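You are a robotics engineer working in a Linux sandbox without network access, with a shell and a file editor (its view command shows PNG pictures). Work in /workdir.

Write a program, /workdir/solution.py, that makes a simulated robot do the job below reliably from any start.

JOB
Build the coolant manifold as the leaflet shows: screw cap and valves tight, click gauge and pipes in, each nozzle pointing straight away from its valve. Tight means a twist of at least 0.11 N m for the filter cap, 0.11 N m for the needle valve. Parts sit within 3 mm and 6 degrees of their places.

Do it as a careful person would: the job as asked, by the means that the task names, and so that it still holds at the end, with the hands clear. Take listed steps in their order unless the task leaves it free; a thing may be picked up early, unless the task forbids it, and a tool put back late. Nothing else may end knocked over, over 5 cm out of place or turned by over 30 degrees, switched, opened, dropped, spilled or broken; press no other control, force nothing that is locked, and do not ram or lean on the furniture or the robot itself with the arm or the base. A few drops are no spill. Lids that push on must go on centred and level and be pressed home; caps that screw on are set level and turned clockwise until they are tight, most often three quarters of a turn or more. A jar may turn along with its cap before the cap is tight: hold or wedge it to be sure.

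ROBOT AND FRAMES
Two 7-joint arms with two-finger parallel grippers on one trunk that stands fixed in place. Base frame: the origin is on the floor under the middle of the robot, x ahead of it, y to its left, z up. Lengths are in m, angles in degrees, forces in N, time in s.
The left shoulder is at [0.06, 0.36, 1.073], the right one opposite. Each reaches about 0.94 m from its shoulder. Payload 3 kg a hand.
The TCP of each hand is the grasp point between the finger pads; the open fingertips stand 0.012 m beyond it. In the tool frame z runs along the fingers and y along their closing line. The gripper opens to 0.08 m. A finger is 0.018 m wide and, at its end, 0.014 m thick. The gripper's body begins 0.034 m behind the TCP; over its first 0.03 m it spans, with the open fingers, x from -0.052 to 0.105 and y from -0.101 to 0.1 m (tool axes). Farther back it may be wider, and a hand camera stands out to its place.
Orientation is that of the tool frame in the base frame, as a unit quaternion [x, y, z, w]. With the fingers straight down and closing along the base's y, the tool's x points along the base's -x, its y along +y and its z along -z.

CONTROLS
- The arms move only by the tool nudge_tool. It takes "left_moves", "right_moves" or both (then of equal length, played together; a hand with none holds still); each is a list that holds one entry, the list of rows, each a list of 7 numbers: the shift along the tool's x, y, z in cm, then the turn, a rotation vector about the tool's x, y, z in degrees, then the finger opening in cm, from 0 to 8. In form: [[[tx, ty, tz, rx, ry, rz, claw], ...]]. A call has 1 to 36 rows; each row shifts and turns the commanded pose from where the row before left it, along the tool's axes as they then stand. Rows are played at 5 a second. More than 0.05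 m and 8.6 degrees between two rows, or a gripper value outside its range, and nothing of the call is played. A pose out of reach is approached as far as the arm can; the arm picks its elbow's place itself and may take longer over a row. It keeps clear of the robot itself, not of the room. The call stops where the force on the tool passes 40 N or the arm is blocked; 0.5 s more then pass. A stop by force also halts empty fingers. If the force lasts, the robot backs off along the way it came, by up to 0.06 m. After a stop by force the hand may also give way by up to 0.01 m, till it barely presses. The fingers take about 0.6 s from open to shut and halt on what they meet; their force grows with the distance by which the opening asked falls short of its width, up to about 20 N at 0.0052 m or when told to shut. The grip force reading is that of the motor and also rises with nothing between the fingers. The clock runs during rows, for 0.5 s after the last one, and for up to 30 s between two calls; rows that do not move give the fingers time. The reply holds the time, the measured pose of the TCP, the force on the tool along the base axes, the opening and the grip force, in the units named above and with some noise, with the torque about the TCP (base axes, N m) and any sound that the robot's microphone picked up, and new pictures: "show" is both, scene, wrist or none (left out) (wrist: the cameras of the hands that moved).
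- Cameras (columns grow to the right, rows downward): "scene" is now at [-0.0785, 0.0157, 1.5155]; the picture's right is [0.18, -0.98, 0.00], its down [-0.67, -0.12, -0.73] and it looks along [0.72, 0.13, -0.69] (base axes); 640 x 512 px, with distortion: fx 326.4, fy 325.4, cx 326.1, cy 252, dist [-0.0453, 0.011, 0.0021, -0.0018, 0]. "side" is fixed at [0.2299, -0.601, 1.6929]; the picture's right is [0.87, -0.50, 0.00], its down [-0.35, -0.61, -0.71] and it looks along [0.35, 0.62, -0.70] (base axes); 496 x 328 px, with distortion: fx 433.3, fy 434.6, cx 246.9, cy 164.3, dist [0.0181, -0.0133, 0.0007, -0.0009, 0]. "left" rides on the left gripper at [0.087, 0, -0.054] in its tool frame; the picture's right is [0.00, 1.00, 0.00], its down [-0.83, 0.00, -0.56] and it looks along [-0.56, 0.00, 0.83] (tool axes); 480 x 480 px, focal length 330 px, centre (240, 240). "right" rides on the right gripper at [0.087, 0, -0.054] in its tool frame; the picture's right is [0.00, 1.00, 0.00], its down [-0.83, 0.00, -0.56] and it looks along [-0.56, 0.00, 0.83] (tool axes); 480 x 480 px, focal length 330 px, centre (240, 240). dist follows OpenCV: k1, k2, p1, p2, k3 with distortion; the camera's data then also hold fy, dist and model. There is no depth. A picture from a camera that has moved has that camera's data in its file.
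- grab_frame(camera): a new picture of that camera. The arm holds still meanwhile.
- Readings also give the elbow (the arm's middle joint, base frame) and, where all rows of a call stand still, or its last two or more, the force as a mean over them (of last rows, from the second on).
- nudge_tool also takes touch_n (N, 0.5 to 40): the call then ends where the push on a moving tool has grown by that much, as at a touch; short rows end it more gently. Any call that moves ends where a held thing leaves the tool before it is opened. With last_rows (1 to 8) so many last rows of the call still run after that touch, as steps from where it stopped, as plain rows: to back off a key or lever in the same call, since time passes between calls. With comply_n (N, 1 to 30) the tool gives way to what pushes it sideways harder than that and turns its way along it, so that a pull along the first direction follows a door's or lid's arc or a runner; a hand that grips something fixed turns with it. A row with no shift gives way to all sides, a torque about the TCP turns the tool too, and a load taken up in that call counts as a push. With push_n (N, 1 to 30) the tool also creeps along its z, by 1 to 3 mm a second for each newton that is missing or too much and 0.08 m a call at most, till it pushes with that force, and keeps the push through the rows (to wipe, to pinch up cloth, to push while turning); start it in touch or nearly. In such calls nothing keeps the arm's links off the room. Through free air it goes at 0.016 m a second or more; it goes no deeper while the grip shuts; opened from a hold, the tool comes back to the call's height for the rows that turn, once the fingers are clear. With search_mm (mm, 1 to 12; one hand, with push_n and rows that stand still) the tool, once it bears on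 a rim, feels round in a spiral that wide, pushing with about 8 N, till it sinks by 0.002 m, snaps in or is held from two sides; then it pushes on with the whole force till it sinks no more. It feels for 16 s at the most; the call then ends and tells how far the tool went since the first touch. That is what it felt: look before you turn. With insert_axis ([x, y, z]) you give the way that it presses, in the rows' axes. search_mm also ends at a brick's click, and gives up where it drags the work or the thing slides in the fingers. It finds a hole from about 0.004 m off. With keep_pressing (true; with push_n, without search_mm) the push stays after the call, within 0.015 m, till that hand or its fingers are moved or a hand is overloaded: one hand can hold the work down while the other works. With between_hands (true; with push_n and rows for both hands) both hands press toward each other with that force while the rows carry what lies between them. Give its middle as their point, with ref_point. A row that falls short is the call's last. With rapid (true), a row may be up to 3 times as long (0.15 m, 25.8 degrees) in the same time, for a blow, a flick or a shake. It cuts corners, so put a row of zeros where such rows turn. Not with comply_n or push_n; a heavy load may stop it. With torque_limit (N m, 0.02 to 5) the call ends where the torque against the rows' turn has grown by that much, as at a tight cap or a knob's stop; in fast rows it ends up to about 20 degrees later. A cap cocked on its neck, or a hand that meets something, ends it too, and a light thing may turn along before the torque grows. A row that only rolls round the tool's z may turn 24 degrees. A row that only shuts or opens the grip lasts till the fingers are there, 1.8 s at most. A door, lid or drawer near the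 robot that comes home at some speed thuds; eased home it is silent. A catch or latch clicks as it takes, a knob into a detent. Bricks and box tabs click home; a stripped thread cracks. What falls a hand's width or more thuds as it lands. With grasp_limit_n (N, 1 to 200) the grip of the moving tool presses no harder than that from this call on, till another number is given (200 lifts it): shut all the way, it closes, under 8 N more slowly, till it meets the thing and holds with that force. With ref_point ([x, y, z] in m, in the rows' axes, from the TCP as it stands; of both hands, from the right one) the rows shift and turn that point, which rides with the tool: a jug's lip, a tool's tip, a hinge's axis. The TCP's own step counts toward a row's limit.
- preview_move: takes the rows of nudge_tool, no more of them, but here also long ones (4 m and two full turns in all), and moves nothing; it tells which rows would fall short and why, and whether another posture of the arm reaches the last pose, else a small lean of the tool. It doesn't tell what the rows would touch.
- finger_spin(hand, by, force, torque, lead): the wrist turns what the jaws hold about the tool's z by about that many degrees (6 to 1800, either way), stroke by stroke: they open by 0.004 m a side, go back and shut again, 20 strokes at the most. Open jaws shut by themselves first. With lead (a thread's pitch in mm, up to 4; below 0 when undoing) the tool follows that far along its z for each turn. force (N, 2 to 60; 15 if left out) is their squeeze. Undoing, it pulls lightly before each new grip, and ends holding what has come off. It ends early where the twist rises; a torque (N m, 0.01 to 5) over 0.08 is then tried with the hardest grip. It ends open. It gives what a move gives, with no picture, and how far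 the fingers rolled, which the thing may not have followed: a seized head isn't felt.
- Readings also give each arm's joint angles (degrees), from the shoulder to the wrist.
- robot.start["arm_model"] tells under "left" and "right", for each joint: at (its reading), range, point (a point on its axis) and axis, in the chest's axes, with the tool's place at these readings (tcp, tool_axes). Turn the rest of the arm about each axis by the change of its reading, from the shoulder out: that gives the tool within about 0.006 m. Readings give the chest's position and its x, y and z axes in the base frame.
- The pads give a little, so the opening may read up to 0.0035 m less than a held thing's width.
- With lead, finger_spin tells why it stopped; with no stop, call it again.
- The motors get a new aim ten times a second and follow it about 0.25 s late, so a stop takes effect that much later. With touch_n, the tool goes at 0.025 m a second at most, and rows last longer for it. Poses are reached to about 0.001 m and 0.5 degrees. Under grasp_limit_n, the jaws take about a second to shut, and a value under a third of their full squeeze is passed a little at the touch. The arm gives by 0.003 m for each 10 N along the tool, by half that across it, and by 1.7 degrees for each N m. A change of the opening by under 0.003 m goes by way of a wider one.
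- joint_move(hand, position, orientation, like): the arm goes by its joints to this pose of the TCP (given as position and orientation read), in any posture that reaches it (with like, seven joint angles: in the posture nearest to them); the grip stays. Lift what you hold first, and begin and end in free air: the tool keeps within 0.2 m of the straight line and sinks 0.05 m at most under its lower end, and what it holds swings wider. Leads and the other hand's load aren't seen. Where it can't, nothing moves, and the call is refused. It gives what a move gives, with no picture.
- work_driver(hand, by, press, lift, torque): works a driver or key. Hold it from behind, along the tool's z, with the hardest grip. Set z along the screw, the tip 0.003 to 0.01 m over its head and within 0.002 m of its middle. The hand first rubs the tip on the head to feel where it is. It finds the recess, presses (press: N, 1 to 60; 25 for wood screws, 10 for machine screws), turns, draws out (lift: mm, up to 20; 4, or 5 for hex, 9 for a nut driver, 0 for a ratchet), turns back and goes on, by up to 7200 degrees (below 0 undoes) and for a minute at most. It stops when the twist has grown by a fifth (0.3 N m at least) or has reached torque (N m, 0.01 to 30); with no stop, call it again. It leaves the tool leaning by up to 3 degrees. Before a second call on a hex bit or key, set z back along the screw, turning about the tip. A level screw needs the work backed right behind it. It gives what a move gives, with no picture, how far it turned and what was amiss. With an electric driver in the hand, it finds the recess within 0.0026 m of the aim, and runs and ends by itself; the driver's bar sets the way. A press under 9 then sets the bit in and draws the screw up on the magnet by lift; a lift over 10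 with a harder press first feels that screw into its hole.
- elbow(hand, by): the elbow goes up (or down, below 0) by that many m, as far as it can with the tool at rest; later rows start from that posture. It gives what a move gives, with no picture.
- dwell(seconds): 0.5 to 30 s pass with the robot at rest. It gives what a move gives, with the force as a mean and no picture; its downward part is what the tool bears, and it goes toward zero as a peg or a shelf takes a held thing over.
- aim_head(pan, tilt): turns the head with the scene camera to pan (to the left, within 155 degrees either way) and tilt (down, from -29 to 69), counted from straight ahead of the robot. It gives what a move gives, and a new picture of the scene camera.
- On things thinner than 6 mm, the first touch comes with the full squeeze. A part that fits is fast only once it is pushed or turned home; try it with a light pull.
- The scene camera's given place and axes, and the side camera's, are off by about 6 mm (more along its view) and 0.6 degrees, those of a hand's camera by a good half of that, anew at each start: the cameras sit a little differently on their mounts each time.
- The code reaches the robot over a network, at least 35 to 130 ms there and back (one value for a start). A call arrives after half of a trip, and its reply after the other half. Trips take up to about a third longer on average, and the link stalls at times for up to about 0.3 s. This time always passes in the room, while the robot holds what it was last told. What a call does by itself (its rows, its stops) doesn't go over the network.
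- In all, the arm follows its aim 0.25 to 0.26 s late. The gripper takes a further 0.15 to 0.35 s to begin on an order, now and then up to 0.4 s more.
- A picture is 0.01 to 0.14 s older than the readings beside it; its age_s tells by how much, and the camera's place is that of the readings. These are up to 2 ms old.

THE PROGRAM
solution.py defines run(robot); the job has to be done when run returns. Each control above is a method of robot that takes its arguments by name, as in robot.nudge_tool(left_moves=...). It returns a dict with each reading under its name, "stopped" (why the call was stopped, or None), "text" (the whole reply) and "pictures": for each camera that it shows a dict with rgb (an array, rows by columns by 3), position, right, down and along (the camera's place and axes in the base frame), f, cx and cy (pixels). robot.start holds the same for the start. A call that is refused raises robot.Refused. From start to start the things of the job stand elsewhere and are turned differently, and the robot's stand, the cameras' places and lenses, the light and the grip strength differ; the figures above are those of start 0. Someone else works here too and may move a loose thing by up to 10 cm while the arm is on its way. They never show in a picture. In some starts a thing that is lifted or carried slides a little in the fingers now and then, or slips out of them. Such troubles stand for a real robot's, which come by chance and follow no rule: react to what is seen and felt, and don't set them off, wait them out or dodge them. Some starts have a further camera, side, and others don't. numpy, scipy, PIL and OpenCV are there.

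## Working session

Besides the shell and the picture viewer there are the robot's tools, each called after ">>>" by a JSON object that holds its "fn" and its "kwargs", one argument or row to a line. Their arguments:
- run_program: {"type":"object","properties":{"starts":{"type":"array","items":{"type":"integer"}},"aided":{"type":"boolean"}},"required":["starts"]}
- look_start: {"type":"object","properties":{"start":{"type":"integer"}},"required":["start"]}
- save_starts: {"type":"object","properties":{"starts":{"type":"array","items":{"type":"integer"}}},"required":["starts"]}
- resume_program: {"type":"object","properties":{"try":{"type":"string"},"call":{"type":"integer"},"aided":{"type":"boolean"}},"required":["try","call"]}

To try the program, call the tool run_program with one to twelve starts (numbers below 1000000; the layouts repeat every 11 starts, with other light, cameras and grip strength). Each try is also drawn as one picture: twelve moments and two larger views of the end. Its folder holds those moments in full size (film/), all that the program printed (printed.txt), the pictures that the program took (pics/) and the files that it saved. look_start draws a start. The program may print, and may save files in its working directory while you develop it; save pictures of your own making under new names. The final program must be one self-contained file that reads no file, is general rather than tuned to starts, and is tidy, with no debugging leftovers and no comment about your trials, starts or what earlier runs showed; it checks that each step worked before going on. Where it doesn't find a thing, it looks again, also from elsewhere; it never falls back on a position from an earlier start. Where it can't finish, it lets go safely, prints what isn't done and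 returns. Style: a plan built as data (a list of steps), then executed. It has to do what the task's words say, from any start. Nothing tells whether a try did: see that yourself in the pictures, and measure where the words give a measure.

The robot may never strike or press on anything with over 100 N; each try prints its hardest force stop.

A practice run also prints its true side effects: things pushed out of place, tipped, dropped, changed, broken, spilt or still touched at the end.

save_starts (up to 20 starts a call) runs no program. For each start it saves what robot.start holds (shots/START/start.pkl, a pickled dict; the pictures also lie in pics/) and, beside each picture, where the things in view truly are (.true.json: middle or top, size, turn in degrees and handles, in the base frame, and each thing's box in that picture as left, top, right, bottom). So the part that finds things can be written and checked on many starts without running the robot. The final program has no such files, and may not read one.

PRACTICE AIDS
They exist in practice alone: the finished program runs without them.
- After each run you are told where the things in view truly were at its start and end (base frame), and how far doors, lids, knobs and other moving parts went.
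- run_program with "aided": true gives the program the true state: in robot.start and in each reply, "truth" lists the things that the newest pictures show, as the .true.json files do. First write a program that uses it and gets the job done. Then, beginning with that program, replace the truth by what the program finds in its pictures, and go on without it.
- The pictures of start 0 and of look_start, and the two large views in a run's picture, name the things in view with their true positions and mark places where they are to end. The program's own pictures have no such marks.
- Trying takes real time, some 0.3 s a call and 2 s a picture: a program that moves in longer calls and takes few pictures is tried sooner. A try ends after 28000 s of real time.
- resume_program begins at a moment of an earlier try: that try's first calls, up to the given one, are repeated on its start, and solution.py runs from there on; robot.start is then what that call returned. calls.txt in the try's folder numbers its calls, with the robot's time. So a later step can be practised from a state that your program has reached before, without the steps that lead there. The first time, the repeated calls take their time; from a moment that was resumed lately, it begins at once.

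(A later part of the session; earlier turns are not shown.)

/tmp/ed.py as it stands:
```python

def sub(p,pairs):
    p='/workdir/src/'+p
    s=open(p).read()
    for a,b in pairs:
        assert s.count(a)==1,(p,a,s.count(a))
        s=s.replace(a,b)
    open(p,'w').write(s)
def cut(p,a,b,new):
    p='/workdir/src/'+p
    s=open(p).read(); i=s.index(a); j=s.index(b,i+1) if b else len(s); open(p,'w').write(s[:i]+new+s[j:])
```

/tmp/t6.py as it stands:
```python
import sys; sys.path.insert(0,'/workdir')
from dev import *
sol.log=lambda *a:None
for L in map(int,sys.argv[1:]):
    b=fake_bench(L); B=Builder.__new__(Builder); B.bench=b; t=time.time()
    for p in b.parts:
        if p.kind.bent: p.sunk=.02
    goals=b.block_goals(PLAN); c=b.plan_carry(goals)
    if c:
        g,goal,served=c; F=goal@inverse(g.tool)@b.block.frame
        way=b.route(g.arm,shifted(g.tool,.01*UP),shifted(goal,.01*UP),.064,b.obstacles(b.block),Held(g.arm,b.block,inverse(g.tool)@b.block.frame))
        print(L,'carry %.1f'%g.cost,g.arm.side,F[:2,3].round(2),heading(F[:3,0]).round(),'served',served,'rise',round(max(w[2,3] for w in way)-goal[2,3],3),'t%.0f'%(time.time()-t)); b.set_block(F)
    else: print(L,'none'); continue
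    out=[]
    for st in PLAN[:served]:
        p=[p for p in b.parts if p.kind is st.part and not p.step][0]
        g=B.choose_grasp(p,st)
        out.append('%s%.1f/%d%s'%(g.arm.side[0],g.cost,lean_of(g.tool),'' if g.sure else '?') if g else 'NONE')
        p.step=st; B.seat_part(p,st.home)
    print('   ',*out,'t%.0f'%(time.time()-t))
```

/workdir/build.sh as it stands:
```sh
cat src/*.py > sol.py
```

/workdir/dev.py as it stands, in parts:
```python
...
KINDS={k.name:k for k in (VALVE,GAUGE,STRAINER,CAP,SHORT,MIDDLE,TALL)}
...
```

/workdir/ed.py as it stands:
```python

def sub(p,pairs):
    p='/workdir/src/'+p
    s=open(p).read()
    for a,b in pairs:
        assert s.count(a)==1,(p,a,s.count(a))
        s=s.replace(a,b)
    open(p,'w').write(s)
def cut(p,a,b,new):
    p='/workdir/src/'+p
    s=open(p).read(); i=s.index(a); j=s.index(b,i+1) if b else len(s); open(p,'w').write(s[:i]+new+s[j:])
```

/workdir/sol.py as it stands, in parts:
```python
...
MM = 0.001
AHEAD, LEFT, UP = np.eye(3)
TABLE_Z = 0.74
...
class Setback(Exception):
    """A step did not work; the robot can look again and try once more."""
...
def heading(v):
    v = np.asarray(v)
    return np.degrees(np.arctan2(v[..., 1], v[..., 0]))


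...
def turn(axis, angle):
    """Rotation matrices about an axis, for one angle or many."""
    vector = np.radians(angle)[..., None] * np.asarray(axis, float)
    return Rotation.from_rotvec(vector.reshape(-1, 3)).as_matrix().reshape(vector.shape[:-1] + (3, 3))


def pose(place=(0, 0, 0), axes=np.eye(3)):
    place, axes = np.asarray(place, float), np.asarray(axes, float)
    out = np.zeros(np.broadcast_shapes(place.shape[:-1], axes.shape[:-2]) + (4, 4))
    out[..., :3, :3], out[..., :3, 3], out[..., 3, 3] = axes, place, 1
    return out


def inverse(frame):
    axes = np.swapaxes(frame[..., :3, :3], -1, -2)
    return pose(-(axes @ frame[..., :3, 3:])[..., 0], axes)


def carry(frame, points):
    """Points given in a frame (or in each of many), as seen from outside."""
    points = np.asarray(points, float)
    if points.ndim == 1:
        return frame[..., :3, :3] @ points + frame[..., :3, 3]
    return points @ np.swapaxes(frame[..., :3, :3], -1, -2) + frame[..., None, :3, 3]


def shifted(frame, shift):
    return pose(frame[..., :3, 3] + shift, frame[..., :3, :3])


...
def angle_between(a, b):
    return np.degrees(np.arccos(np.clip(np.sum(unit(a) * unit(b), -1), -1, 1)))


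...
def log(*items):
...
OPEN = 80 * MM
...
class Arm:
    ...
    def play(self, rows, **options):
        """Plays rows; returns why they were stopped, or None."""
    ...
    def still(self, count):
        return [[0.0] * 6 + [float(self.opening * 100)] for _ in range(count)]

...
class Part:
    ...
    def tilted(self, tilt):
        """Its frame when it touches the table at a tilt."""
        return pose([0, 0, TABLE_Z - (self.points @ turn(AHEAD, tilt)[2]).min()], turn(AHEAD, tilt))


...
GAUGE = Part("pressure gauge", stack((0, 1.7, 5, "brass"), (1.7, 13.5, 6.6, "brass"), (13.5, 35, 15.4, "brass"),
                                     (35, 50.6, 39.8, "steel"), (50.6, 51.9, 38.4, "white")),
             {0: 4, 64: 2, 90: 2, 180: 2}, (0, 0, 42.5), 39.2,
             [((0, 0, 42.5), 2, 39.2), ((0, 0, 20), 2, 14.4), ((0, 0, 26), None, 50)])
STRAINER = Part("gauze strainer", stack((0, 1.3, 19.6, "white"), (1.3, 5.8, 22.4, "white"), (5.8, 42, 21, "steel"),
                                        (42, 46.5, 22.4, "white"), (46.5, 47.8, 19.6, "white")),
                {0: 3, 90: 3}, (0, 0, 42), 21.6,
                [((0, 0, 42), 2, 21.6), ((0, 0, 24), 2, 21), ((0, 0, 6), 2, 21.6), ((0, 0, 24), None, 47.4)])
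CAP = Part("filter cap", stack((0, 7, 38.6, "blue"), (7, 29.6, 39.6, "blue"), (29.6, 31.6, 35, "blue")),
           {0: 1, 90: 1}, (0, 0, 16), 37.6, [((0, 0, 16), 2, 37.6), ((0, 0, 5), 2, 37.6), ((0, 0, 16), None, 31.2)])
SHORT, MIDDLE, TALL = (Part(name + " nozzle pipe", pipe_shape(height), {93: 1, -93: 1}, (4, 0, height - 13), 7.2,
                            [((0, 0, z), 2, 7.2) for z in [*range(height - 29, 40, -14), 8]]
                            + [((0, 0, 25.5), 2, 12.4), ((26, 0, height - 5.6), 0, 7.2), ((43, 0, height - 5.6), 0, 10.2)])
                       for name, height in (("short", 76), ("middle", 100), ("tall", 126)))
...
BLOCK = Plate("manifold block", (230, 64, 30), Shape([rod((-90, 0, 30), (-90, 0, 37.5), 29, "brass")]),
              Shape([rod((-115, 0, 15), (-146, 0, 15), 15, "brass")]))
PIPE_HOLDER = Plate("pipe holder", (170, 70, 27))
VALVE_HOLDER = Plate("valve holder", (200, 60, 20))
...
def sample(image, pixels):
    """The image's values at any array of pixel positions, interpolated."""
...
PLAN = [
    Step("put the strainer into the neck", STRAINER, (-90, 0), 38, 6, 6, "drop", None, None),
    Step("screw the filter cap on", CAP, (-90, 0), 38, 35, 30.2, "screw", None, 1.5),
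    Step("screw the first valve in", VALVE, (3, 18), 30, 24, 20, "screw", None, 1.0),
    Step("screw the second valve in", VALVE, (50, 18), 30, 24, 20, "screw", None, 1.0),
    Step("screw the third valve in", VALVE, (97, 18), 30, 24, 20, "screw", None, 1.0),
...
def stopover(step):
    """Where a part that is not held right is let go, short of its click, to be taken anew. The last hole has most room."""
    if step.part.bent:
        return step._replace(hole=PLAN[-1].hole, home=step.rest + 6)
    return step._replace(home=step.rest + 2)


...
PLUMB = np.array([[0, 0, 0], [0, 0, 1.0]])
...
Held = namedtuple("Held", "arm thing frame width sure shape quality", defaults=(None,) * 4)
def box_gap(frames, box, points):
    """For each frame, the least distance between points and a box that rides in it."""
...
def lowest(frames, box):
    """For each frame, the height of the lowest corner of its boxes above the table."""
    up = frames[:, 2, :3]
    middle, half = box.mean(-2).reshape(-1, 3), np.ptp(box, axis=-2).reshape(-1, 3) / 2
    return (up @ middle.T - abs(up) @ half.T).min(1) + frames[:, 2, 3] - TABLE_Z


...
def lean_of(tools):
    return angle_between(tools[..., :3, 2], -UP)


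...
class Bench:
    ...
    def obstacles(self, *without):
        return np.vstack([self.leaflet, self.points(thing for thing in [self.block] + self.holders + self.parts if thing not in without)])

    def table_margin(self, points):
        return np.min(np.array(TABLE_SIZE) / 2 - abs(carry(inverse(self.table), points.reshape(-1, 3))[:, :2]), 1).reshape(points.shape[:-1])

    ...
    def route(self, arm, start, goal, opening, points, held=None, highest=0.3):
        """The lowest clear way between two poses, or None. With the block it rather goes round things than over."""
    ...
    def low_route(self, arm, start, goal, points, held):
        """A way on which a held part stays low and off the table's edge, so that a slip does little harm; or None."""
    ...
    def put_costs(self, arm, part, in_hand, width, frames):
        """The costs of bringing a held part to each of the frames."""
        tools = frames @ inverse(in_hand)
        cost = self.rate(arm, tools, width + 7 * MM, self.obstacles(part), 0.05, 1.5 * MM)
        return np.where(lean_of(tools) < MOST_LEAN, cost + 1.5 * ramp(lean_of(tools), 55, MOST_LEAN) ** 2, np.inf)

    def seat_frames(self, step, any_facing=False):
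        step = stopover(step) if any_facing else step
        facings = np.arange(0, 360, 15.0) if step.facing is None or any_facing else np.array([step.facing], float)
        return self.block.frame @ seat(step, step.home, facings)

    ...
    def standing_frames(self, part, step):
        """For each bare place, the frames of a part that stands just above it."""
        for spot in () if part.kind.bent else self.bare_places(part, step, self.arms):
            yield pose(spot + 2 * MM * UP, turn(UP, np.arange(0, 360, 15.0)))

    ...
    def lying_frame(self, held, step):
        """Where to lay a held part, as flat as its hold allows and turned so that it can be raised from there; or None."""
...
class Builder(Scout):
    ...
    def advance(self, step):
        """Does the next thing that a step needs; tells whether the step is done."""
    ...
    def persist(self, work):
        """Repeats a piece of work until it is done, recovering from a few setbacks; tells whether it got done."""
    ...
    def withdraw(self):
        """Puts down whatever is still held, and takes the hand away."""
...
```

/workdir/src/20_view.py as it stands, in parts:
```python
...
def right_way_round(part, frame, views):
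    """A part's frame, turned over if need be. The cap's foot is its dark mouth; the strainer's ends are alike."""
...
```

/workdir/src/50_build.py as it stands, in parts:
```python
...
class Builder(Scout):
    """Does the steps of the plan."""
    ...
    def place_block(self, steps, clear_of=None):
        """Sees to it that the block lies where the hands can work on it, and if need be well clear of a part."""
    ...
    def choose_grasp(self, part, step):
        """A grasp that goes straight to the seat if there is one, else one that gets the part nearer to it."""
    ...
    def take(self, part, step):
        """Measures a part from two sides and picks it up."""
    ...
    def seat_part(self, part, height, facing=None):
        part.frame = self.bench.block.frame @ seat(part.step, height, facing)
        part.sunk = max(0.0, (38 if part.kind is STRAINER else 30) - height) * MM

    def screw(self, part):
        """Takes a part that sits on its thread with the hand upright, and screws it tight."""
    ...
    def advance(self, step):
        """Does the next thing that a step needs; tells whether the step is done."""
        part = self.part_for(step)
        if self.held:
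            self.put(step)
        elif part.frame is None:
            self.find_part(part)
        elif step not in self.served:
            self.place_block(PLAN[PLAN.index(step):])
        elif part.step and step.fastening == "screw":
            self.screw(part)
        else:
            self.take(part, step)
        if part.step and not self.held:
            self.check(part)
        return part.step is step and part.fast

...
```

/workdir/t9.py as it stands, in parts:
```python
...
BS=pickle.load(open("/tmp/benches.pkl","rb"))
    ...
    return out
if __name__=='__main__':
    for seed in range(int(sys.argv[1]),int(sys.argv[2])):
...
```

```bash
cd /workdir && cat > /tmp/e1.py <<'E'
exec(open('/tmp/ed.py').read())
sub('50_build.py',[('''        elif step not in self.served:
            self.place_block(PLAN[PLAN.index(step):])
        elif part.step and step.fastening == "screw":
            self.screw(part)
        else:
            self.take(part, step)
''','''        elif step not in self.served:
            self.place_block(PLAN[PLAN.index(step):])
        elif part.step and step.fastening == "screw":
            self.screw(part)
        elif not (part.step is step and part.fast):
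            self.take(part, step)
''')])
E
python /tmp/e1.py && sh build.sh && cat > t10.py <<'E'
# offline: chains of grasps for dropped parts
from t9 import *
def settle(p):
    F=p.frame; k=p.kind; t=angle_between(F[:3,2],UP)
    if t<20 and not k.bent: p.frame=pose(F[:3,3]*[1,1,0]+TABLE_Z*UP); return
    rests=[r for r,_ in k.rests if abs(r[2,2])<.6]
    if k.bent: rest=min(rests,key=lambda r:-r[2,1]*F[2,1])
    else: rest=rests[0]
    c=carry(F,k.box.mean(0)); R=shifted(rest,-carry(rest,k.box.mean(0))*[1,1,0])
    p.frame=pose(c*[1,1,0],turn(UP,heading(F[:3,2])-heading(rest[:3,2])))@R
def chain(b,p,s):
    B=Builder.__new__(Builder); B.bench=b; out=[]
    for _ in range(6):
        g=B.choose_grasp(p,s)
        if not g: return out+['NONE']
        o='%s%d'%(g.arm.side[0],lean_of(g.tool))+('' if g.tool[2,0]<=1e-3 else 'hi')
        held=Held(g.arm,p,g.frame,g.width,g.sure)
        start=shifted(g.tool,(p.sunk+.015)*UP)
        def way(T):
            pts=b.obstacles(p); t=time.time(); w=b.low_route(g.arm,start,T,pts,held)
            if w: return '~%d/%d/%.0fs'%(lowest(np.array(w)@g.frame,p.kind.box).max()/MM,len(w),time.time()-t)
            return '~R' if b.route(g.arm,start,T,g.width,pts,held) else '~NOWAY'
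        for anyf in (False,True) if g.sure or s.facing is None else (True,):
            fr=b.seat_frames(s,anyf); c=b.put_costs(g.arm,p,g.frame,g.width,fr)
            if np.isfinite(c.min()): break
        if np.isfinite(c.min()):
            F=fr[c.argmin()]; T=F@inverse(g.frame); p.step=None
            out.append(o+'>seat%d%s'%(lean_of(T),'' if T[2,0]<=1e-3 else 'hi')+way(shifted(T,((74 if p.kind is CAP else 20+s.rim)-s.home)*MM*UP)))
            if not anyf: return out
            p.step=stopover(s); B.seat_part(p,s.rest,heading((inverse(b.block.frame)@F)[:3,0])); continue
        p.step=None; p.sunk=0
        for fr in b.standing_frames(p,s):
            c=b.put_costs(g.arm,p,g.frame,g.width,fr)
            if np.isfinite(c.min()): F=fr[c.argmin()]; break
        else: F=b.lying_frame(held,s)
        if F is None: return out+[o+'>NOPLACE']
        out.append(o+'>table(t%d)'%angle_between(F[:3,2],UP)+way(shifted(F,.02*UP)@inverse(g.frame)))
        p.frame=F; settle(p)
    return out+['LOOP']
GOAL={0:(.65,.03,90),1:(.64,.03,90),2:(.66,.02,90),3:(.68,.105,-137),4:(.61,-.02,91),6:(.69,.16,105),8:(.62,.1,75),9:(.62,.05,90),10:(.61,-.02,91)}
def case(seed,ks):
    r=np.random.default_rng(seed); L=r.choice(list(GOAL)); b=copy.deepcopy(BS[L]); b.unknown=.045
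    K={k.name:k for k in (*KINDS.values(),BLOCK,PIPE_HOLDER,VALVE_HOLDER)}
    for t in b.parts+b.holders+[b.block]: t.kind=K[t.kind.name]
    k=int(r.choice(ks)); s=PLAN[k]; p=b.parts[k]; B=Builder.__new__(Builder); B.bench=b
    x,y,a=GOAL[L]; b.block.frame=pose([x,y,.74],turn(UP,a))
    for q in b.parts[6:]: q.sunk=.02
    for q,st in list(zip(b.parts,PLAN))[:k]: q.step=st; B.seat_part(q,st.home)
    src=p.frame[:3,3]; p.sunk=0
    for _ in range(999):
        rests=[x[0] for x in p.kind.rests if x[0][2,2]<.9]+[p.kind.tilted(180)]*(p.kind is CAP); rest=rests[r.integers(len(rests))]; c=src+(b.block.frame[:3,3]-src)*r.uniform(0,.6)+r.normal(0,.05,3)
        p.frame=pose(c*[1,1,0],turn(UP,r.uniform(0,360)))@shifted(rest,-carry(rest,p.kind.box.mean(0))*[1,1,0])
        P=carry(p.frame,p.kind.points)
        if b.table_margin(P).min()>0 and box_gap(pose(P[::3]),PLUMB,b.obstacles(p)).min()>.002: break
    p.frame=right_way_round(p.kind,p.frame,[])
    return L,b,p,s,c,P
if __name__=='__main__':
  for seed in range(int(sys.argv[1]),int(sys.argv[2])):
    L,b,p,s,c,P=case(seed,eval(sys.argv[3]))
    t=time.time(); gap=box_gap(pose(P[::3]),PLUMB,b.obstacles(p)).min()
    print(seed,'L%d'%L,p.kind.name[:6],'t%d'%angle_between(p.frame[:3,2],UP),c[:2].round(2),'foot->%d'%heading(-p.frame[:3,2]),'gap%d'%(gap/MM),*chain(b,p,s),'t%.0f'%(time.time()-t),flush=True)
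E
export OMP_NUM_THREADS=1; (timeout 560 python t10.py 0 16 "[6,7,8]" > /tmp/o1 2>&1 &); timeout 560 python t10.py 100 120 "[0,1,2,4,5]" > /tmp/o2 2>&1; sleep 5; cat /tmp/o1 /tmp/o2
```

```text
0 L9 middle t92 [ 0.66 -0.15] foot->90 gap5 r45hi>seat48~91/26/1s r0>seat0~68/24/1s t9
1 L4 middle t92 [ 0.71 -0.15] foot->-152 gap11 r10>seat83hi~94/21/1s l0>seat0~68/24/1s t7
2 L9 short  t92 [ 0.69 -0.05] foot->50 gap5 r10hi>table(t92)~53/23/1s r45hi>seat47~114/37/1s l4>seat4~68/34/1s t12
3 L9 short  t92 [ 0.67 -0.07] foot->-97 gap2 r20hi>table(t92)~74/23/1s r45hi>seat48~114/37/1s l4>seat4~68/34/1s t14
4 L8 tall n t92 [ 0.7 -0.1] foot->81 gap19 r10>seat83hi~120/26/1s l0>seat0~120/21/1s t7
5 L8 tall n t92 [ 0.77 -0.  ] foot->-122 gap39 l15>seat83hi~100/41/2s l0>seat0~49/5/1s t12
6 L4 middle t92 [ 0.69 -0.19] foot->-58 gap11 r10>seat83hi~111/34/1s r0>seat0~49/11/1s t7
7 L10 middle t92 [ 0.64 -0.22] foot->-49 gap12 r35hi>table(t93)~35/25/1s r26>seat65hi~96/35/1s l0>seat0~49/11/1s t15
8 L8 short  t92 [ 0.78 -0.04] foot->2 gap15 l27>seat66hi~68/24/1s l4>seat4~68/41/1s t8
9 L3 tall n t92 [0.8  0.04] foot->-140 gap67 r15>table(t96)~41/28/1s r34hi>seat58~120/31/1s r0>seat0~120/25/1s t15
10 L8 tall n t92 [ 0.72 -0.03] foot->-21 gap39 l10>seat83hi~85/31/1s l0>seat0~49/5/1s t9
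100 L8 pressu t64 [0.81 0.41] foot->14 gap29 l35hi>seat28~73/32/1s l0>seat0~73/26/1s t4
101 L2 pressu t89 [0.72 0.19] foot->-24 gap44 l36>seat54hi~74/20/1s r0>seat0~73/22/1s t4
102 L3 gauze  t89 [ 0.68 -0.2 ] foot->-103 gap49 l46hi>seat45~57/29/1s t2
103 L4 filter t89 [ 0.62 -0.19] foot->97 gap7 r55hi>seat34~73/47/1s t2
104 L8 pressu t89 [0.79 0.48] foot->-5 gap15 l27>seat62hi~73/37/1s l0>seat0~73/24/1s t4
105 L2 needle t180 [0.65 0.42] foot->48 gap24 l26hi>table(t125)~26/26/1s l27>seat54hi~56/38/1s t9
106 L4 pressu t64 [0.66 0.37] foot->114 gap3 l48hi>seat16~73/32/1s l0>seat0~73/19/0s t3
107 L0 needle t180 [0.75 0.02] foot->-120 gap56 r19hi>table(t132)~71/30/1s r26>seat55hi~73/37/1s t9
108 L0 pressu t180 [0.79 0.38] foot->-98 gap27 l26hi>table(t118)~35/22/1s l45hi>seat18~73/46/2s l0>seat0~73/13/1s t11
109 L4 needle t82 [0.68 0.2 ] foot->144 gap81 l35hi>seat46~49/22/1s t1
110 L6 pressu t89 [0.85 0.37] foot->-174 gap76 l10hi>table(t92)~22/17/1s l35>seat28hi~52/21/1s l39>seat39~76/20/1s t11
111 L4 gauze  t89 [ 0.69 -0.21] foot->37 gap37 r20>seat69hi~59/22/1s l0>seat0~57/13/1s t6
112 L1 gauze  t90 [ 0.73 -0.1 ] foot->-50 gap39 r10>seat80hi~59/17/1s l0>seat0~57/5/1s t5
113 L2 gauze  t89 [0.57 0.03] foot->89 gap47 l55hi>seat34~57/18/1s t1
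114 L1 needle t180 [0.67 0.17] foot->-114 gap18 l55hi>table(t97)~36/42/1s l27>seat54hi~49/18/1s t11
115 L6 needle t82 [0.71 0.29] foot->-44 gap9 l0>table(t82)~40/11/1s l27>seat54hi~49/18/1s t7
116 L2 gauze  t90 [ 0.58 -0.01] foot->24 gap17 l55hi>seat35~57/24/1s t1
117 L1 pressu t64 [0.63 0.47] foot->-156 gap23 l35hi>seat28~73/37/1s r0>seat0~73/26/1s t4
118 L3 pressu t89 [0.61 0.45] foot->-27 gap2 l36>seat54hi~73/28/1s l0>seat0~73/13/1s t4
119 L3 pressu t180 [0.75 0.42] foot->47 gap36 l45hi>table(t100)~25/16/1s l35hi>seat28~71/24/1s r39>seat40~76/20/1s t12
```

```bash
cd /workdir && export OMP_NUM_THREADS=1; (timeout 570 python t6.py 0 1 2 3 4 5 > /tmp/o1 2>&1 &); timeout 570 python t6.py 6 7 8 9 10 > /tmp/o2 2>&1; sleep 20; cat /tmp/o1 /tmp/o2; grep -h -B3 -A1 "left the tool" runs/01[456]*/log.txt | grep -v "go joints\|elbow" | cut -c1-150 | head -70
```

```text
0 | carry 13.8 l x-2 l12 -> [0.6 0.1] 90: l0.0/0 r0.0/0 l0.0/0 l0.0/0 l0.0/0 l0.9/19 r2.3/19 r0.1/4 r0.3/4 t40
1 | carry 6.0 l x-2 l0 -> [0.63 0.09] 75: r0.0/0 r0.0/0 l0.0/0 l0.0/0 l0.0/0 l0.0/0 r3.2/35 r1.2/19 r4.0/39 t46
2 | carry 23.1 l x-2 l32 -> [ 0.64 -0.06] 60: r0.0/0 r0.0/0 l0.0/0 l0.0/0 l0.0/0 l0.0/0 r2.4/24 r1.6/24 r0.8/14 t29
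3 | stay r2.6/48 l0.0/0 | carry 7.6 l x-2 l0 -> [ 0.63 -0.02] 90: l0.0/0 l0.0/0 l0.6/9 l2.7/22?* r2.3/19 r0.0/0 r1.0/19 t35
4 | carry 5.4 l x-2 l0 -> [0.65 0.08] 90: r0.0/0 r0.0/0 l0.7/9 l0.0/0 l0.0/0 l0.0/0 r2.3/19 r0.0/4 r1.2/24 t23
5 | carry 7.2 r x-2 l12 -> [ 0.61 -0.45] -165: r0.0/0 r0.6/0 r0.0/0 r0.0/0 r0.0/0 r2.6/29 r2.8/19 r0.0/0 r0.3/4 t23
12 L6 short  t92 [0.8  0.09] foot->63 gap8 l0>table(t93)~42/15/1s l20>seat73hi~56/18/1s l4>seat4~49/11/1s t17
13 L10 tall n t92 [0.69 0.01] foot->130 gap10 l29>table(t91)~117/18/1s l27hi>seat66~68/30/1s r0>seat0~68/24/1s t26
14 L1 tall n t92 [0.78 0.  ] foot->-35 gap7 l20hi>table(t94)~96/17/1s l45hi>seat47~122/22/1s l0>seat0~121/15/1s t24
15 L10 tall n t92 [ 0.75 -0.04] foot->-45 gap4 r10>table(t89)~96/29/2s r26>seat65hi~115/42/2s l0>seat0~49/11/1s t28
6 | carry 8.9 l x-2 l12 -> [0.69 0.17] 106: l0.7/0 r0.6/9 l0.0/0 l0.0/0 l0.0/0 l0.8/9 r3.1/39 r2.4/39 l2.5/29 t39
7 | pull [-0.07  0.02] | carry 19.3 l x-2 l22 -> [0.67 0.58] 90: l0.0/0 l0.0/0 l0.0/0 l0.0/0 l0.0/0 l0.0/0 | carry 11.5 l x5 l12 -> [0.67 0.03] 90: r2.3/19 r0.0/4 r0.8/14 t70
8 | carry 6.4 l x-2 l0 -> [0.67 0.08] -105: l0.0/0 l0.0/0 l0.0/0 l0.7/9 l0.0/0 l0.4/0 r2.4/19 r0.0/0 r0.2/4 t27
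9 | carry 10.8 l x-2 l0 -> [0.66 0.02] -135: l0.1/0 l0.7/9 l0.9/9 l0.0/0 l0.0/0 l0.0/0 r2.4/19 r0.0/0 r0.4/4 t30
10 | carry 12.5 l x-2 l12 -> [ 0.6 -0. ] 90: l0.0/0 r0.0/0 l0.0/0 l4.6/15? l3.1/27? l0.0/0 r2.3/19 r0.0/0 r0.0/0 t23
1350 held 0.595 0.647 [-0.0, -0.0, 0.2] 1.21e-06
1350 go right [722.1 -400.3 1077.1 y-148.1 t168.0] [1077]
1354 SETBACK the right arm stopped: stopped in row 7 (right hand): the held thing left the tool; the commanded pose is now the measured one
1358 go right [655.4 -338.8 958.8 y101.0 t168.0] [1178, 1178, 958]
--
 510 feel None [0.0, 0.4, 0.7]
 514 closed 0.704 0.0379 45 [-0.1, -0.3, 0.1] 0.0741
 517 go right [642.0 -69.0 834.2 y-179.9 t179.8] [835, 835, 834]
 520 SETBACK the right arm stopped: stopped in row 9 (right hand): the held thing left the tool; the commanded pose is now the measured one
 524 go right [588.0 -90.6 966.6 y157.8 t180.0] [899, 966]
--
1063 feel None [1.4, -0.3, 0.4]
1066 closed 0.689 0.0198 44.7 [0.6, 0.2, -0.0] 0.000289
1068 go left [618.1 117.3 821.8 y106.5 t179.8] [826, 826, 821]
1072 SETBACK the left arm stopped: stopped in row 15 (left hand): the held thing left the tool; the commanded pose is now the measured one
1076 go left [648.7 295.1 966.6 y62.9 t180.0] [966]
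--
1414 feel None [-0.3, -0.5, 0.3]
1422 closed 0.723 0.0076 35.4 [0.4, -0.1, 0.0] 0.032
1424 go right [629.5 88.2 880.7 y-47.3 t179.9] [913, 913, 880]
1427 SETBACK the right arm stopped: stopped in row 8 (right hand): the held thing left the tool; the commanded pose is now the measured one
1430 go right [716.3 -146.4 966.6 y-162.0 t180.0] [966]
--
1677 closed 0.463 0.0064 36.5 [-0.2, -0.0, 0.1] 0.0027
1679 set down [788.7 -318.5 746.6 y122.9 t90.0]
1679 go right [730.0 -355.8 776.1 y-146.8 t173.0] [776]
1680 SETBACK the right arm stopped: stopped in row 1 (right hand): the held thing left the tool; the commanded pose is now the measured one
1684 go right [681.2 -362.7 966.6 y-147.4 t180.0] [966]
--
1172 grasp 3.1 right 40 True 0.0072
1175 feel None [1.0, -0.2, 0.3]
1178 closed 0.603 0.0073 26.3 [1.3, -0.2, 0.1] 0.0281
1180 SETBACK the right arm stopped: stopped in row 8 (right hand): the held thing left the tool; the commanded pose is now the measured one
1184 go right [794.2 7.6 947.2 y112.3 t155.0] [947]
--
 285 feel None [-0.5, -0.8, -0.1]
 297 lifted [0.7, -0.36, -2.69] [-0.12, -0.18, -0.05]
 298 go left [592.0 85.0 769.0 y90.0 t168.0] [789, 789, 789, 769]
 302 SETBACK the left arm stopped: stopped in row 13 (left hand): the held thing left the tool; the commanded pose is now the measured one
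 306 feel stopped in row 4 (le [0.1, 0.4, 0.1]
--
1027 feel None [-1.1, 0.3, -0.8]
1029 closed 0.75 0.0201 40.4 [0.1, 0.1, -0.1] 0.00814
1032 go left [622.4 117.0 822.5 y45.2 t179.9] [806, 822]
1035 SETBACK the left arm stopped: stopped in row 12 (left hand): the held thing left the tool; the commanded pose is now the measured one
1040 go left [660.8 377.6 949.2 y43.2 t180.0] [949]
--
1150 feel None [0.6, -0.5, -0.4]
1154 closed 0.704 0.0202 31.9 [0.9, -0.1, 0.1] 0.0545
1157 go left [668.0 146.1 821.0 y-163.5 t170.0] [806, 821]
1162 SETBACK the left arm stopped: stopped in row 19 (left hand): the held thing left the tool; the commanded pose is now the measured one
1166 go left [733.3 155.8 949.2 y-16.9 t180.0] [886, 949]
--
1105 feel None [1.0, 0.1, -0.5]
1110 closed 0.819 0.0389 31.2 [0.8, -0.1, 0.0] 0.105
1113 go left [629.6 38.3 836.7 y76.9 t179.6] [891, 891, 836]
1117 SETBACK the left arm stopped: stopped in row 7 (left hand): the held thing left the tool; the commanded pose is now the measured one
1122 go left [648.7 457.7 949.2 y37.0 t180.0] [949]
```

```bash
cd /workdir && cat > hook.py <<'E'


# ---- DEV ONLY: drop practice
import random as _random
class Dropper(Builder):
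    def __init__(self, robot):
        super().__init__(robot); self.rng = _random.Random(int(abs(robot.start["left_force"][0]) * 1e3 + np.asarray(robot.start["pictures"]["scene"]["rgb"]).sum()))
        self.to_drop = [self.rng.choice([STRAINER, CAP, GAUGE])] + self.rng.sample([SHORT, MIDDLE, TALL], 2)
    def travel(self, arm, goal, without=()):
        held = self.held
        if held and held.thing.kind in self.to_drop:
            self.to_drop.remove(held.thing.kind)
            way = self.bench.low_route(arm, arm.tool, goal, self.bench.obstacles(held.thing), held)
            if way:
                rows = arm.rows(way, 0.02); k = self.rng.randint(3, max(3, min(20, len(rows) - 2)))
                rows = rows[:k + 2]
                for r in rows[max(0, k - 2):]: r[6] = float(min(8, arm.width * 100 + 0.5))
                arm.opening = min(OPEN, arm.width + 0.005)
                arm.play(rows + arm.still(4))
                log("DROPPED", held.thing.kind.name, k, len(way), arm.tool @ held.frame)
                raise Setback("practice drop")
        super().travel(arm, goal, without)
def run(robot):
    builder = Dropper(robot)
    if builder.persist(builder.survey):
        for step in PLAN:
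            ok = builder.persist(lambda: builder.advance(step))
            log(("Done: " if ok else "FAILED: ") + step.title)
            if not ok:
                print("FAILED", step.title)
                builder.withdraw()
    builder.withdraw()
E
cp -r src /tmp/src_018; cat sol.py hook.py > solution.py
```

```text
(no output)
```

>>> {"fn": "run_program", "kwargs": {
  "starts": [53,54,55,56,57,58,59,61]
}}

```text
start 53: the program ran to its end; ended at 2355 s after 860 calls; force stops 0; side effects: none; picture: runs/018_start53/film.png
truly, at the start (base frame, m): manifold block middle [0.717, 0.013, 0.759], turned 178.0 degrees; gauze strainer middle [0.679, -0.078, 0.764], turned -94.0 degrees; filter cap middle [0.82, 0.153, 0.756], turned -38.0 degrees; pressure gauge middle [0.644, 0.23, 0.766], turned 140.0 degrees; needle valve middle [0.849, 0.494, 0.758], turned 127.0 degrees; short nozzle pipe middle [0.793, -0.151, 0.784], turned 57.0 degrees; needle valve middle [0.579, 0.173, 0.758], turned 75.0 degrees; middle nozzle pipe middle [0.775, -0.192, 0.797], turned 82.0 degrees; needle valve middle [0.665, 0.131, 0.758], turned 7.0 degrees; tall nozzle pipe middle [0.817, -0.097, 0.809], turned 67.0 degrees; pipe holder middle [0.773, -0.138, 0.753], turned -113.0 degrees; valve holder middle [0.715, 0.41, 0.75], turned -90.0 degrees
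truly, at the end (base frame, m): manifold block middle [0.615, -0.035, 0.759], turned 88.0 degrees; gauze strainer middle [0.612, -0.11, 0.77], turned -53.0 degrees; filter cap middle [0.612, -0.11, 0.786], turned -14.0 degrees; pressure gauge middle [0.614, -0.06, 0.784], turned 86.0 degrees; needle valve middle [0.6, 0.078, 0.779], turned 153.0 degrees; short nozzle pipe middle [0.656, -0.019, 0.788], turned 85.0 degrees; needle valve middle [0.599, 0.031, 0.779], turned 73.0 degrees; middle nozzle pipe middle [0.658, 0.029, 0.8], turned 89.0 degrees; needle valve middle [0.597, -0.016, 0.779], turned 6.0 degrees; tall nozzle pipe middle [0.659, 0.076, 0.813], turned 88.0 degrees
  setback: the left arm stopped: stopped in row 7 (left hand): the held thing left the tool
  setback: practice drop
  setback: the right arm stopped: stopped in row 8 (right hand): the held thing left the tool
  setback: practice drop
  setback: the left arm stopped: stopped in row 8 (left hand): the held thing left the tool
  setback: the fingers closed to 0.3 mm instead of 7.2
  setback: practice drop
  setback: the right arm stopped: stopped in row 12 (right hand): the arm was blocked (forearm on something outside)
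  setback: the left arm stopped: stopped in row 5 (left hand): the held thing left the tool
  setback: the left arm stopped: stopped in row 4 (left hand): the held thing left the tool

start 54: the program ran to its end; ended at 2649 s after 1022 calls; force stops 0; side effects: none; picture: runs/018_start54/film.png
truly, at the start (base frame, m): manifold block middle [0.81, 0.13, 0.759], turned 89.0 degrees; gauze strainer middle [0.697, 0.1, 0.764], turned 64.0 degrees; filter cap middle [0.747, -0.274, 0.756], turned -28.0 degrees; pressure gauge middle [0.646, 0.173, 0.766], turned 17.0 degrees; needle valve middle [0.59, 0.403, 0.758], turned -16.0 degrees; short nozzle pipe middle [0.781, -0.143, 0.784], turned 87.0 degrees; needle valve middle [0.788, 0.564, 0.749], turned -37.0 degrees; middle nozzle pipe middle [0.787, -0.187, 0.797], turned 112.0 degrees; needle valve middle [0.678, 0.306, 0.749], turned 128.0 degrees; tall nozzle pipe middle [0.775, -0.084, 0.809], turned 97.0 degrees; pipe holder middle [0.758, -0.142, 0.753], turned -83.0 degrees
truly, at the end (base frame, m): manifold block middle [0.598, -0.016, 0.759], turned 93.0 degrees; gauze strainer middle [0.602, -0.091, 0.77], turned 67.0 degrees; filter cap middle [0.602, -0.091, 0.786], turned -23.0 degrees; pressure gauge middle [0.599, -0.041, 0.784], turned 92.0 degrees; needle valve middle [0.576, 0.048, 0.779], turned 7.0 degrees; short nozzle pipe middle [0.638, 0.004, 0.788], turned 94.0 degrees; needle valve middle [0.574, 0.095, 0.779], turned -67.0 degrees; middle nozzle pipe middle [0.635, 0.051, 0.8], turned 93.0 degrees; needle valve middle [0.579, 0.001, 0.779], turned 73.0 degrees; tall nozzle pipe middle [0.606, 0.062, 0.76], turned -92.0 degrees
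  setback: practice drop
  setback: practice drop
  setback: the left arm stopped: out of reach
  setback: practice drop
  setback: the tall nozzle pipe is not to be found
  setback: the fingers closed to 0.1 mm instead of 10.2
  setback: the fingers closed to 0.0 mm instead of 10.2
  setback: the fingers closed to 0.1 mm instead of 10.2
  setback: the fingers closed to 0.0 mm instead of 10.2
  setback: the fingers closed to 0.0 mm instead of 10.2
  setback: the fingers closed to 0.0 mm instead of 10.2
FAILED click the tall pipe in

start 55: the program ran to its end; ended at 4332 s after 1667 calls; force stops 0; side effects: mf pipe1 on the floor; picture: runs/018_start55/film.png
truly, at the start (base frame, m): manifold block middle [0.812, 0.051, 0.759], turned -175.0 degrees; gauze strainer middle [0.706, 0.13, 0.764], turned -93.0 degrees; filter cap middle [0.628, -0.117, 0.756], turned -142.0 degrees; pressure gauge middle [0.867, 0.368, 0.766], turned 159.0 degrees; needle valve middle [0.606, 0.369, 0.758], turned -80.0 degrees; short nozzle pipe middle [0.834, -0.161, 0.784], turned 91.0 degrees; needle valve middle [0.744, 0.214, 0.758], turned -138.0 degrees; middle nozzle pipe middle [0.842, -0.205, 0.797], turned 116.0 degrees; needle valve middle [0.664, 0.128, 0.758], turned -8.0 degrees; tall nozzle pipe middle [0.824, -0.103, 0.809], turned 101.0 degrees; valve holder middle [0.715, 0.41, 0.75], turned -90.0 degrees; pipe holder middle [0.81, -0.161, 0.753], turned -79.0 degrees
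truly, at the end (base frame, m): manifold block middle [0.593, 0.064, 0.759], turned 91.0 degrees; gauze strainer middle [0.595, -0.012, 0.77], turned -91.0 degrees; filter cap middle [0.595, -0.011, 0.786], turned -134.0 degrees; pressure gauge middle [0.594, 0.039, 0.784], turned 90.0 degrees; needle valve middle [0.573, 0.176, 0.779], turned -78.0 degrees; short nozzle pipe middle [0.773, -0.099, 0.749], turned -57.0 degrees; needle valve middle [0.574, 0.129, 0.779], turned -127.0 degrees; middle nozzle pipe middle [0.269, -0.154, 0.009], turned -7.0 degrees; needle valve middle [0.575, 0.082, 0.779], turned -7.0 degrees; tall nozzle pipe middle [0.662, -0.31, 0.748], turned -130.0 degrees
  setback: practice drop
  setback: practice drop
  setback: there was no way to take the short nozzle pipe
  setback: there was no way to take the short nozzle pipe
  setback: there was no way to take the short nozzle pipe
  setback: there was no way to take the short nozzle pipe
  setback: there was no way to take the short nozzle pipe
  setback: there was no way to take the short nozzle pipe
  setback: there was no way to take the short nozzle pipe
FAILED click the short pipe in
  setback: practice drop
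  setback: the hand met something on its way to the hole
  setback: the middle nozzle pipe doesn't go into its hole
  setback: the middle nozzle pipe doesn't go into its hole
  setback: the middle nozzle pipe doesn't go into its hole
  setback: the fingers closed to 0.0 mm instead of 10.2
  setback: the fingers closed to 0.0 mm instead of 10.2
  setback: the fingers closed to 0.3 mm instead of 10.2
FAILED click the middle pipe in
  setback: the tall nozzle pipe is not to be found
  setback: the tall nozzle pipe is not to be found
  setback: the tall nozzle pipe is not to be found
  setback: the tall nozzle pipe is not to be found
  setback: the tall nozzle pipe is not to be found
  setback: the tall nozzle pipe is not to be found
  setback: the tall nozzle pipe is not to be found
  setback: the tall nozzle pipe is not to be found
FAILED click the tall pipe in

start 56: the program ran to its end; ended at 1729 s after 619 calls; force stops 0; side effects: none; picture: runs/018_start56/film.png
truly, at the start (base frame, m): manifold block middle [0.714, 0.155, 0.759], turned 162.0 degrees; gauze strainer middle [0.703, -0.018, 0.764], turned 169.0 degrees; filter cap middle [0.666, -0.261, 0.756], turned 76.0 degrees; pressure gauge middle [0.677, 0.57, 0.766], turned 41.0 degrees; needle valve middle [0.592, 0.494, 0.758], turned -171.0 degrees; short nozzle pipe middle [0.895, -0.091, 0.784], turned 60.0 degrees; needle valve middle [0.622, 0.323, 0.758], turned -34.0 degrees; middle nozzle pipe middle [0.88, -0.133, 0.797], turned 85.0 degrees; needle valve middle [0.737, 0.554, 0.758], turned -68.0 degrees; tall nozzle pipe middle [0.917, -0.036, 0.809], turned 70.0 degrees; valve holder middle [0.715, 0.41, 0.75], turned -90.0 degrees
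truly, at the end (base frame, m): manifold block middle [0.626, 0.063, 0.759], turned 76.0 degrees; gauze strainer middle [0.609, -0.01, 0.77], turned 171.0 degrees; filter cap middle [0.609, -0.01, 0.786], turned -27.0 degrees; pressure gauge middle [0.621, 0.039, 0.784], turned 75.0 degrees; needle valve middle [0.625, 0.131, 0.779], turned -167.0 degrees; short nozzle pipe middle [0.671, 0.071, 0.788], turned 77.0 degrees; needle valve middle [0.613, 0.085, 0.779], turned -29.0 degrees; middle nozzle pipe middle [0.682, -0.209, 0.749], turned -158.0 degrees; needle valve middle [0.636, 0.176, 0.779], turned -61.0 degrees; tall nozzle pipe middle [0.693, 0.163, 0.813], turned 78.0 degrees
  setback: practice drop
  setback: practice drop
  setback: practice drop
  setback: there is no place to put the middle nozzle pipe
  setback: there is no place to put the middle nozzle pipe
  setback: there is no place to put the middle nozzle pipe
  setback: there is no place to put the middle nozzle pipe
  setback: there is no place to put the middle nozzle pipe
  setback: there is no place to put the middle nozzle pipe
  setback: there is no place to put the middle nozzle pipe
FAILED click the middle pipe in

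start 57: the program ran to its end; ended at 3358 s after 1345 calls; force stops 0; side effects: none; picture: runs/018_start57/film.png
truly, at the start (base frame, m): manifold block middle [0.832, 0.109, 0.759], turned 176.0 degrees; gauze strainer middle [0.623, 0.033, 0.764], turned -80.0 degrees; filter cap middle [0.653, -0.202, 0.756], turned -8.0 degrees; pressure gauge middle [0.69, 0.196, 0.766], turned -127.0 degrees; needle valve middle [0.624, 0.511, 0.758], turned 42.0 degrees; short nozzle pipe middle [0.844, -0.049, 0.784], turned 116.0 degrees; needle valve middle [0.743, 0.271, 0.758], turned 70.0 degrees; middle nozzle pipe middle [0.871, -0.085, 0.797], turned 142.0 degrees; needle valve middle [0.653, 0.455, 0.758], turned 44.0 degrees; tall nozzle pipe middle [0.81, -0.001, 0.809], turned 126.0 degrees; valve holder middle [0.715, 0.41, 0.75], turned -90.0 degrees; pipe holder middle [0.823, -0.059, 0.753], turned -54.0 degrees
truly, at the end (base frame, m): manifold block middle [0.633, -0.001, 0.759], turned 88.0 degrees; gauze strainer middle [0.632, -0.076, 0.77], turned 128.0 degrees; filter cap middle [0.631, -0.076, 0.786], turned -4.0 degrees; pressure gauge middle [0.633, -0.026, 0.784], turned 88.0 degrees; needle valve middle [0.619, 0.112, 0.779], turned 48.0 degrees; short nozzle pipe middle [0.675, 0.016, 0.788], turned 89.0 degrees; needle valve middle [0.616, 0.018, 0.779], turned 74.0 degrees; middle nozzle pipe middle [0.622, 0.053, 0.762], turned -134.0 degrees; needle valve middle [0.617, 0.065, 0.779], turned 16.0 degrees; tall nozzle pipe middle [0.678, 0.11, 0.813], turned 88.0 degrees
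  setback: practice drop
  setback: practice drop
  setback: the right arm stopped: stopped in row 12 (right hand): the held thing left the tool
  setback: the short nozzle pipe doesn't go into its hole
  setback: the short nozzle pipe doesn't go into its hole
  setback: the short nozzle pipe doesn't go into its hole
  setback: the short nozzle pipe doesn't go into its hole
  setback: the right arm stopped: stopped in row 8 (right hand): the held thing left the tool
  setback: the right arm stopped: stopped in row 12 (right hand): the held thing left the tool
  setback: the left arm stopped: stopped in row 5 (left hand): the held thing left the tool
  setback: the fingers closed to 0.0 mm instead of 7.2
  setback: there was no way to take the middle nozzle pipe
  setback: the left arm stopped: stopped in row 4 (left hand): the held thing left the tool
  setback: the middle nozzle pipe doesn't go into its hole
  setback: the middle nozzle pipe is not to be found
FAILED click the middle pipe in
  setback: practice drop

start 58: the program ran to its end; ended at 3810 s after 1562 calls; force stops 0; side effects: none; picture: runs/018_start58/film.png
truly, at the start (base frame, m): manifold block middle [0.8, 0.18, 0.759], turned 31.0 degrees; gauze strainer middle [0.607, -0.288, 0.764], turned 23.0 degrees; filter cap middle [0.677, -0.052, 0.756], turned -157.0 degrees; pressure gauge middle [0.741, 0.487, 0.754], turned 16.0 degrees; needle valve middle [0.618, 0.167, 0.758], turned 151.0 degrees; short nozzle pipe middle [0.824, -0.15, 0.784], turned 60.0 degrees; needle valve middle [0.721, 0.015, 0.758], turned -173.0 degrees; middle nozzle pipe middle [0.809, -0.192, 0.797], turned 85.0 degrees; needle valve middle [0.838, 0.422, 0.758], turned -77.0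 degrees; tall nozzle pipe middle [0.845, -0.094, 0.809], turned 70.0 degrees; valve holder middle [0.669, 0.435, 0.75], turned -105.0 degrees; pipe holder middle [0.803, -0.138, 0.753], turned -110.0 degrees
truly, at the end (base frame, m): manifold block middle [0.63, -0.019, 0.759], turned 92.0 degrees; gauze strainer middle [0.633, -0.094, 0.77], turned -66.0 degrees; filter cap middle [0.633, -0.093, 0.786], turned -71.0 degrees; pressure gauge middle [0.631, -0.043, 0.784], turned 92.0 degrees; needle valve middle [0.61, 0.046, 0.779], turned -154.0 degrees; short nozzle pipe middle [0.671, 0.0, 0.788], turned 89.0 degrees; needle valve middle [0.612, -0.001, 0.779], turned -165.0 degrees; middle nozzle pipe middle [0.622, 0.105, 0.799], turned -116.0 degrees; needle valve middle [0.608, 0.093, 0.779], turned -38.0 degrees; tall nozzle pipe middle [0.691, 0.165, 0.748], turned 46.0 degrees
  setback: practice drop
  setback: practice drop
  setback: the short nozzle pipe doesn't go into its hole
  setback: practice drop
  setback: the left arm stopped: stopped in row 3 (left hand): the held thing left the tool
  setback: the middle nozzle pipe doesn't go into its hole
  setback: the middle nozzle pipe doesn't go into its hole
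  setback: the hand met something on its way to the hole
  setback: the fingers met something on their way down
  setback: the fingers met something on their way down
  setback: the fingers met something on their way down
FAILED click the middle pipe in
  setback: the tall nozzle pipe is not to be found
  setback: the tall nozzle pipe is not to be found
  setback: the tall nozzle pipe is not to be found
  setback: the tall nozzle pipe is not to be found
  setback: the tall nozzle pipe is not to be found
  setback: the tall nozzle pipe is not to be found
  setback: the tall nozzle pipe is not to be found
  setback: the tall nozzle pipe is not to be found
FAILED click the tall pipe in

start 59: the program ran to its end; ended at 1472 s after 504 calls; force stops 0; side effects: none; picture: runs/018_start59/film.png
truly, at the start (base frame, m): manifold block middle [0.728, 0.068, 0.759], turned 4.0 degrees; gauze strainer middle [0.648, -0.119, 0.764], turned 104.0 degrees; filter cap middle [0.607, -0.24, 0.756], turned -135.0 degrees; pressure gauge middle [0.606, 0.436, 0.766], turned 54.0 degrees; needle valve middle [0.848, 0.313, 0.758], turned -81.0 degrees; short nozzle pipe middle [0.834, -0.178, 0.784], turned 56.0 degrees; needle valve middle [0.773, 0.142, 0.758], turned 139.0 degrees; middle nozzle pipe middle [0.816, -0.219, 0.797], turned 81.0 degrees; needle valve middle [0.789, 0.276, 0.758], turned 162.0 degrees; tall nozzle pipe middle [0.859, -0.124, 0.809], turned 66.0 degrees; valve holder middle [0.715, 0.41, 0.75], turned -90.0 degrees; pipe holder middle [0.814, -0.164, 0.753], turned -114.0 degrees
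truly, at the end (base frame, m): manifold block middle [0.638, 0.062, 0.759], turned 92.0 degrees; gauze strainer middle [0.64, -0.012, 0.77], turned 104.0 degrees; filter cap middle [0.64, -0.012, 0.786], turned -143.0 degrees; pressure gauge middle [0.638, 0.038, 0.784], turned 91.0 degrees; needle valve middle [0.617, 0.174, 0.779], turned -117.0 degrees; short nozzle pipe middle [0.678, 0.082, 0.788], turned 92.0 degrees; needle valve middle [0.619, 0.08, 0.779], turned 150.0 degrees; middle nozzle pipe middle [0.677, 0.129, 0.8], turned 92.0 degrees; needle valve middle [0.618, 0.127, 0.779], turned 164.0 degrees; tall nozzle pipe middle [0.676, 0.175, 0.813], turned 91.0 degrees
  setback: practice drop
  setback: practice drop
  setback: the left arm stopped: out of reach
  setback: the left arm stopped: out of reach

start 61: the program ran to its end; ended at 3553 s after 1283 calls; force stops 0; side effects: none; picture: runs/018_start61/film.png
truly, at the start (base frame, m): manifold block middle [0.819, 0.23, 0.759], turned -3.0 degrees; gauze strainer middle [0.8, 0.11, 0.764], turned -111.0 degrees; filter cap middle [0.676, -0.212, 0.756], turned -61.0 degrees; pressure gauge middle [0.8, 0.636, 0.766], turned 129.0 degrees; needle valve middle [0.595, 0.381, 0.758], turned -175.0 degrees; short nozzle pipe middle [0.897, -0.022, 0.784], turned 93.0 degrees; needle valve middle [0.626, 0.076, 0.758], turned 5.0 degrees; middle nozzle pipe middle [0.908, -0.065, 0.797], turned 118.0 degrees; needle valve middle [0.647, 0.348, 0.758], turned -8.0 degrees; tall nozzle pipe middle [0.885, 0.036, 0.809], turned 103.0 degrees; pipe holder middle [0.874, -0.023, 0.753], turned -77.0 degrees
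truly, at the end (base frame, m): manifold block middle [0.697, 0.101, 0.759], turned 92.0 degrees; gauze strainer middle [0.7, 0.026, 0.77], turned 117.0 degrees; filter cap middle [0.7, 0.026, 0.786], turned -51.0 degrees; pressure gauge middle [0.698, 0.076, 0.784], turned 90.0 degrees; needle valve middle [0.674, 0.212, 0.779], turned 56.0 degrees; short nozzle pipe middle [0.737, 0.12, 0.788], turned 92.0 degrees; needle valve middle [0.678, 0.118, 0.779], turned 11.0 degrees; middle nozzle pipe middle [0.735, 0.168, 0.8], turned 94.0 degrees; needle valve middle [0.676, 0.165, 0.779], turned 13.0 degrees; tall nozzle pipe middle [0.721, 0.153, 0.774], turned -14.0 degrees
  setback: practice drop
  setback: practice drop
  setback: the right arm stopped: stopped in row 36 (right hand): the held thing left the tool
  setback: the left arm stopped: stopped in row 18 (left hand): the held thing left the tool
  setback: practice drop
  setback: the fingers closed to 10.3 mm instead of 7.2
  setback: the tall nozzle pipe is not to be found
  setback: the tall nozzle pipe is not to be found
  setback: the tall nozzle pipe is not to be found
  setback: the tall nozzle pipe is not to be found
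  setback: the tall nozzle pipe is not to be found
  setback: the tall nozzle pipe is not to be found
FAILED click the tall pipe in
```

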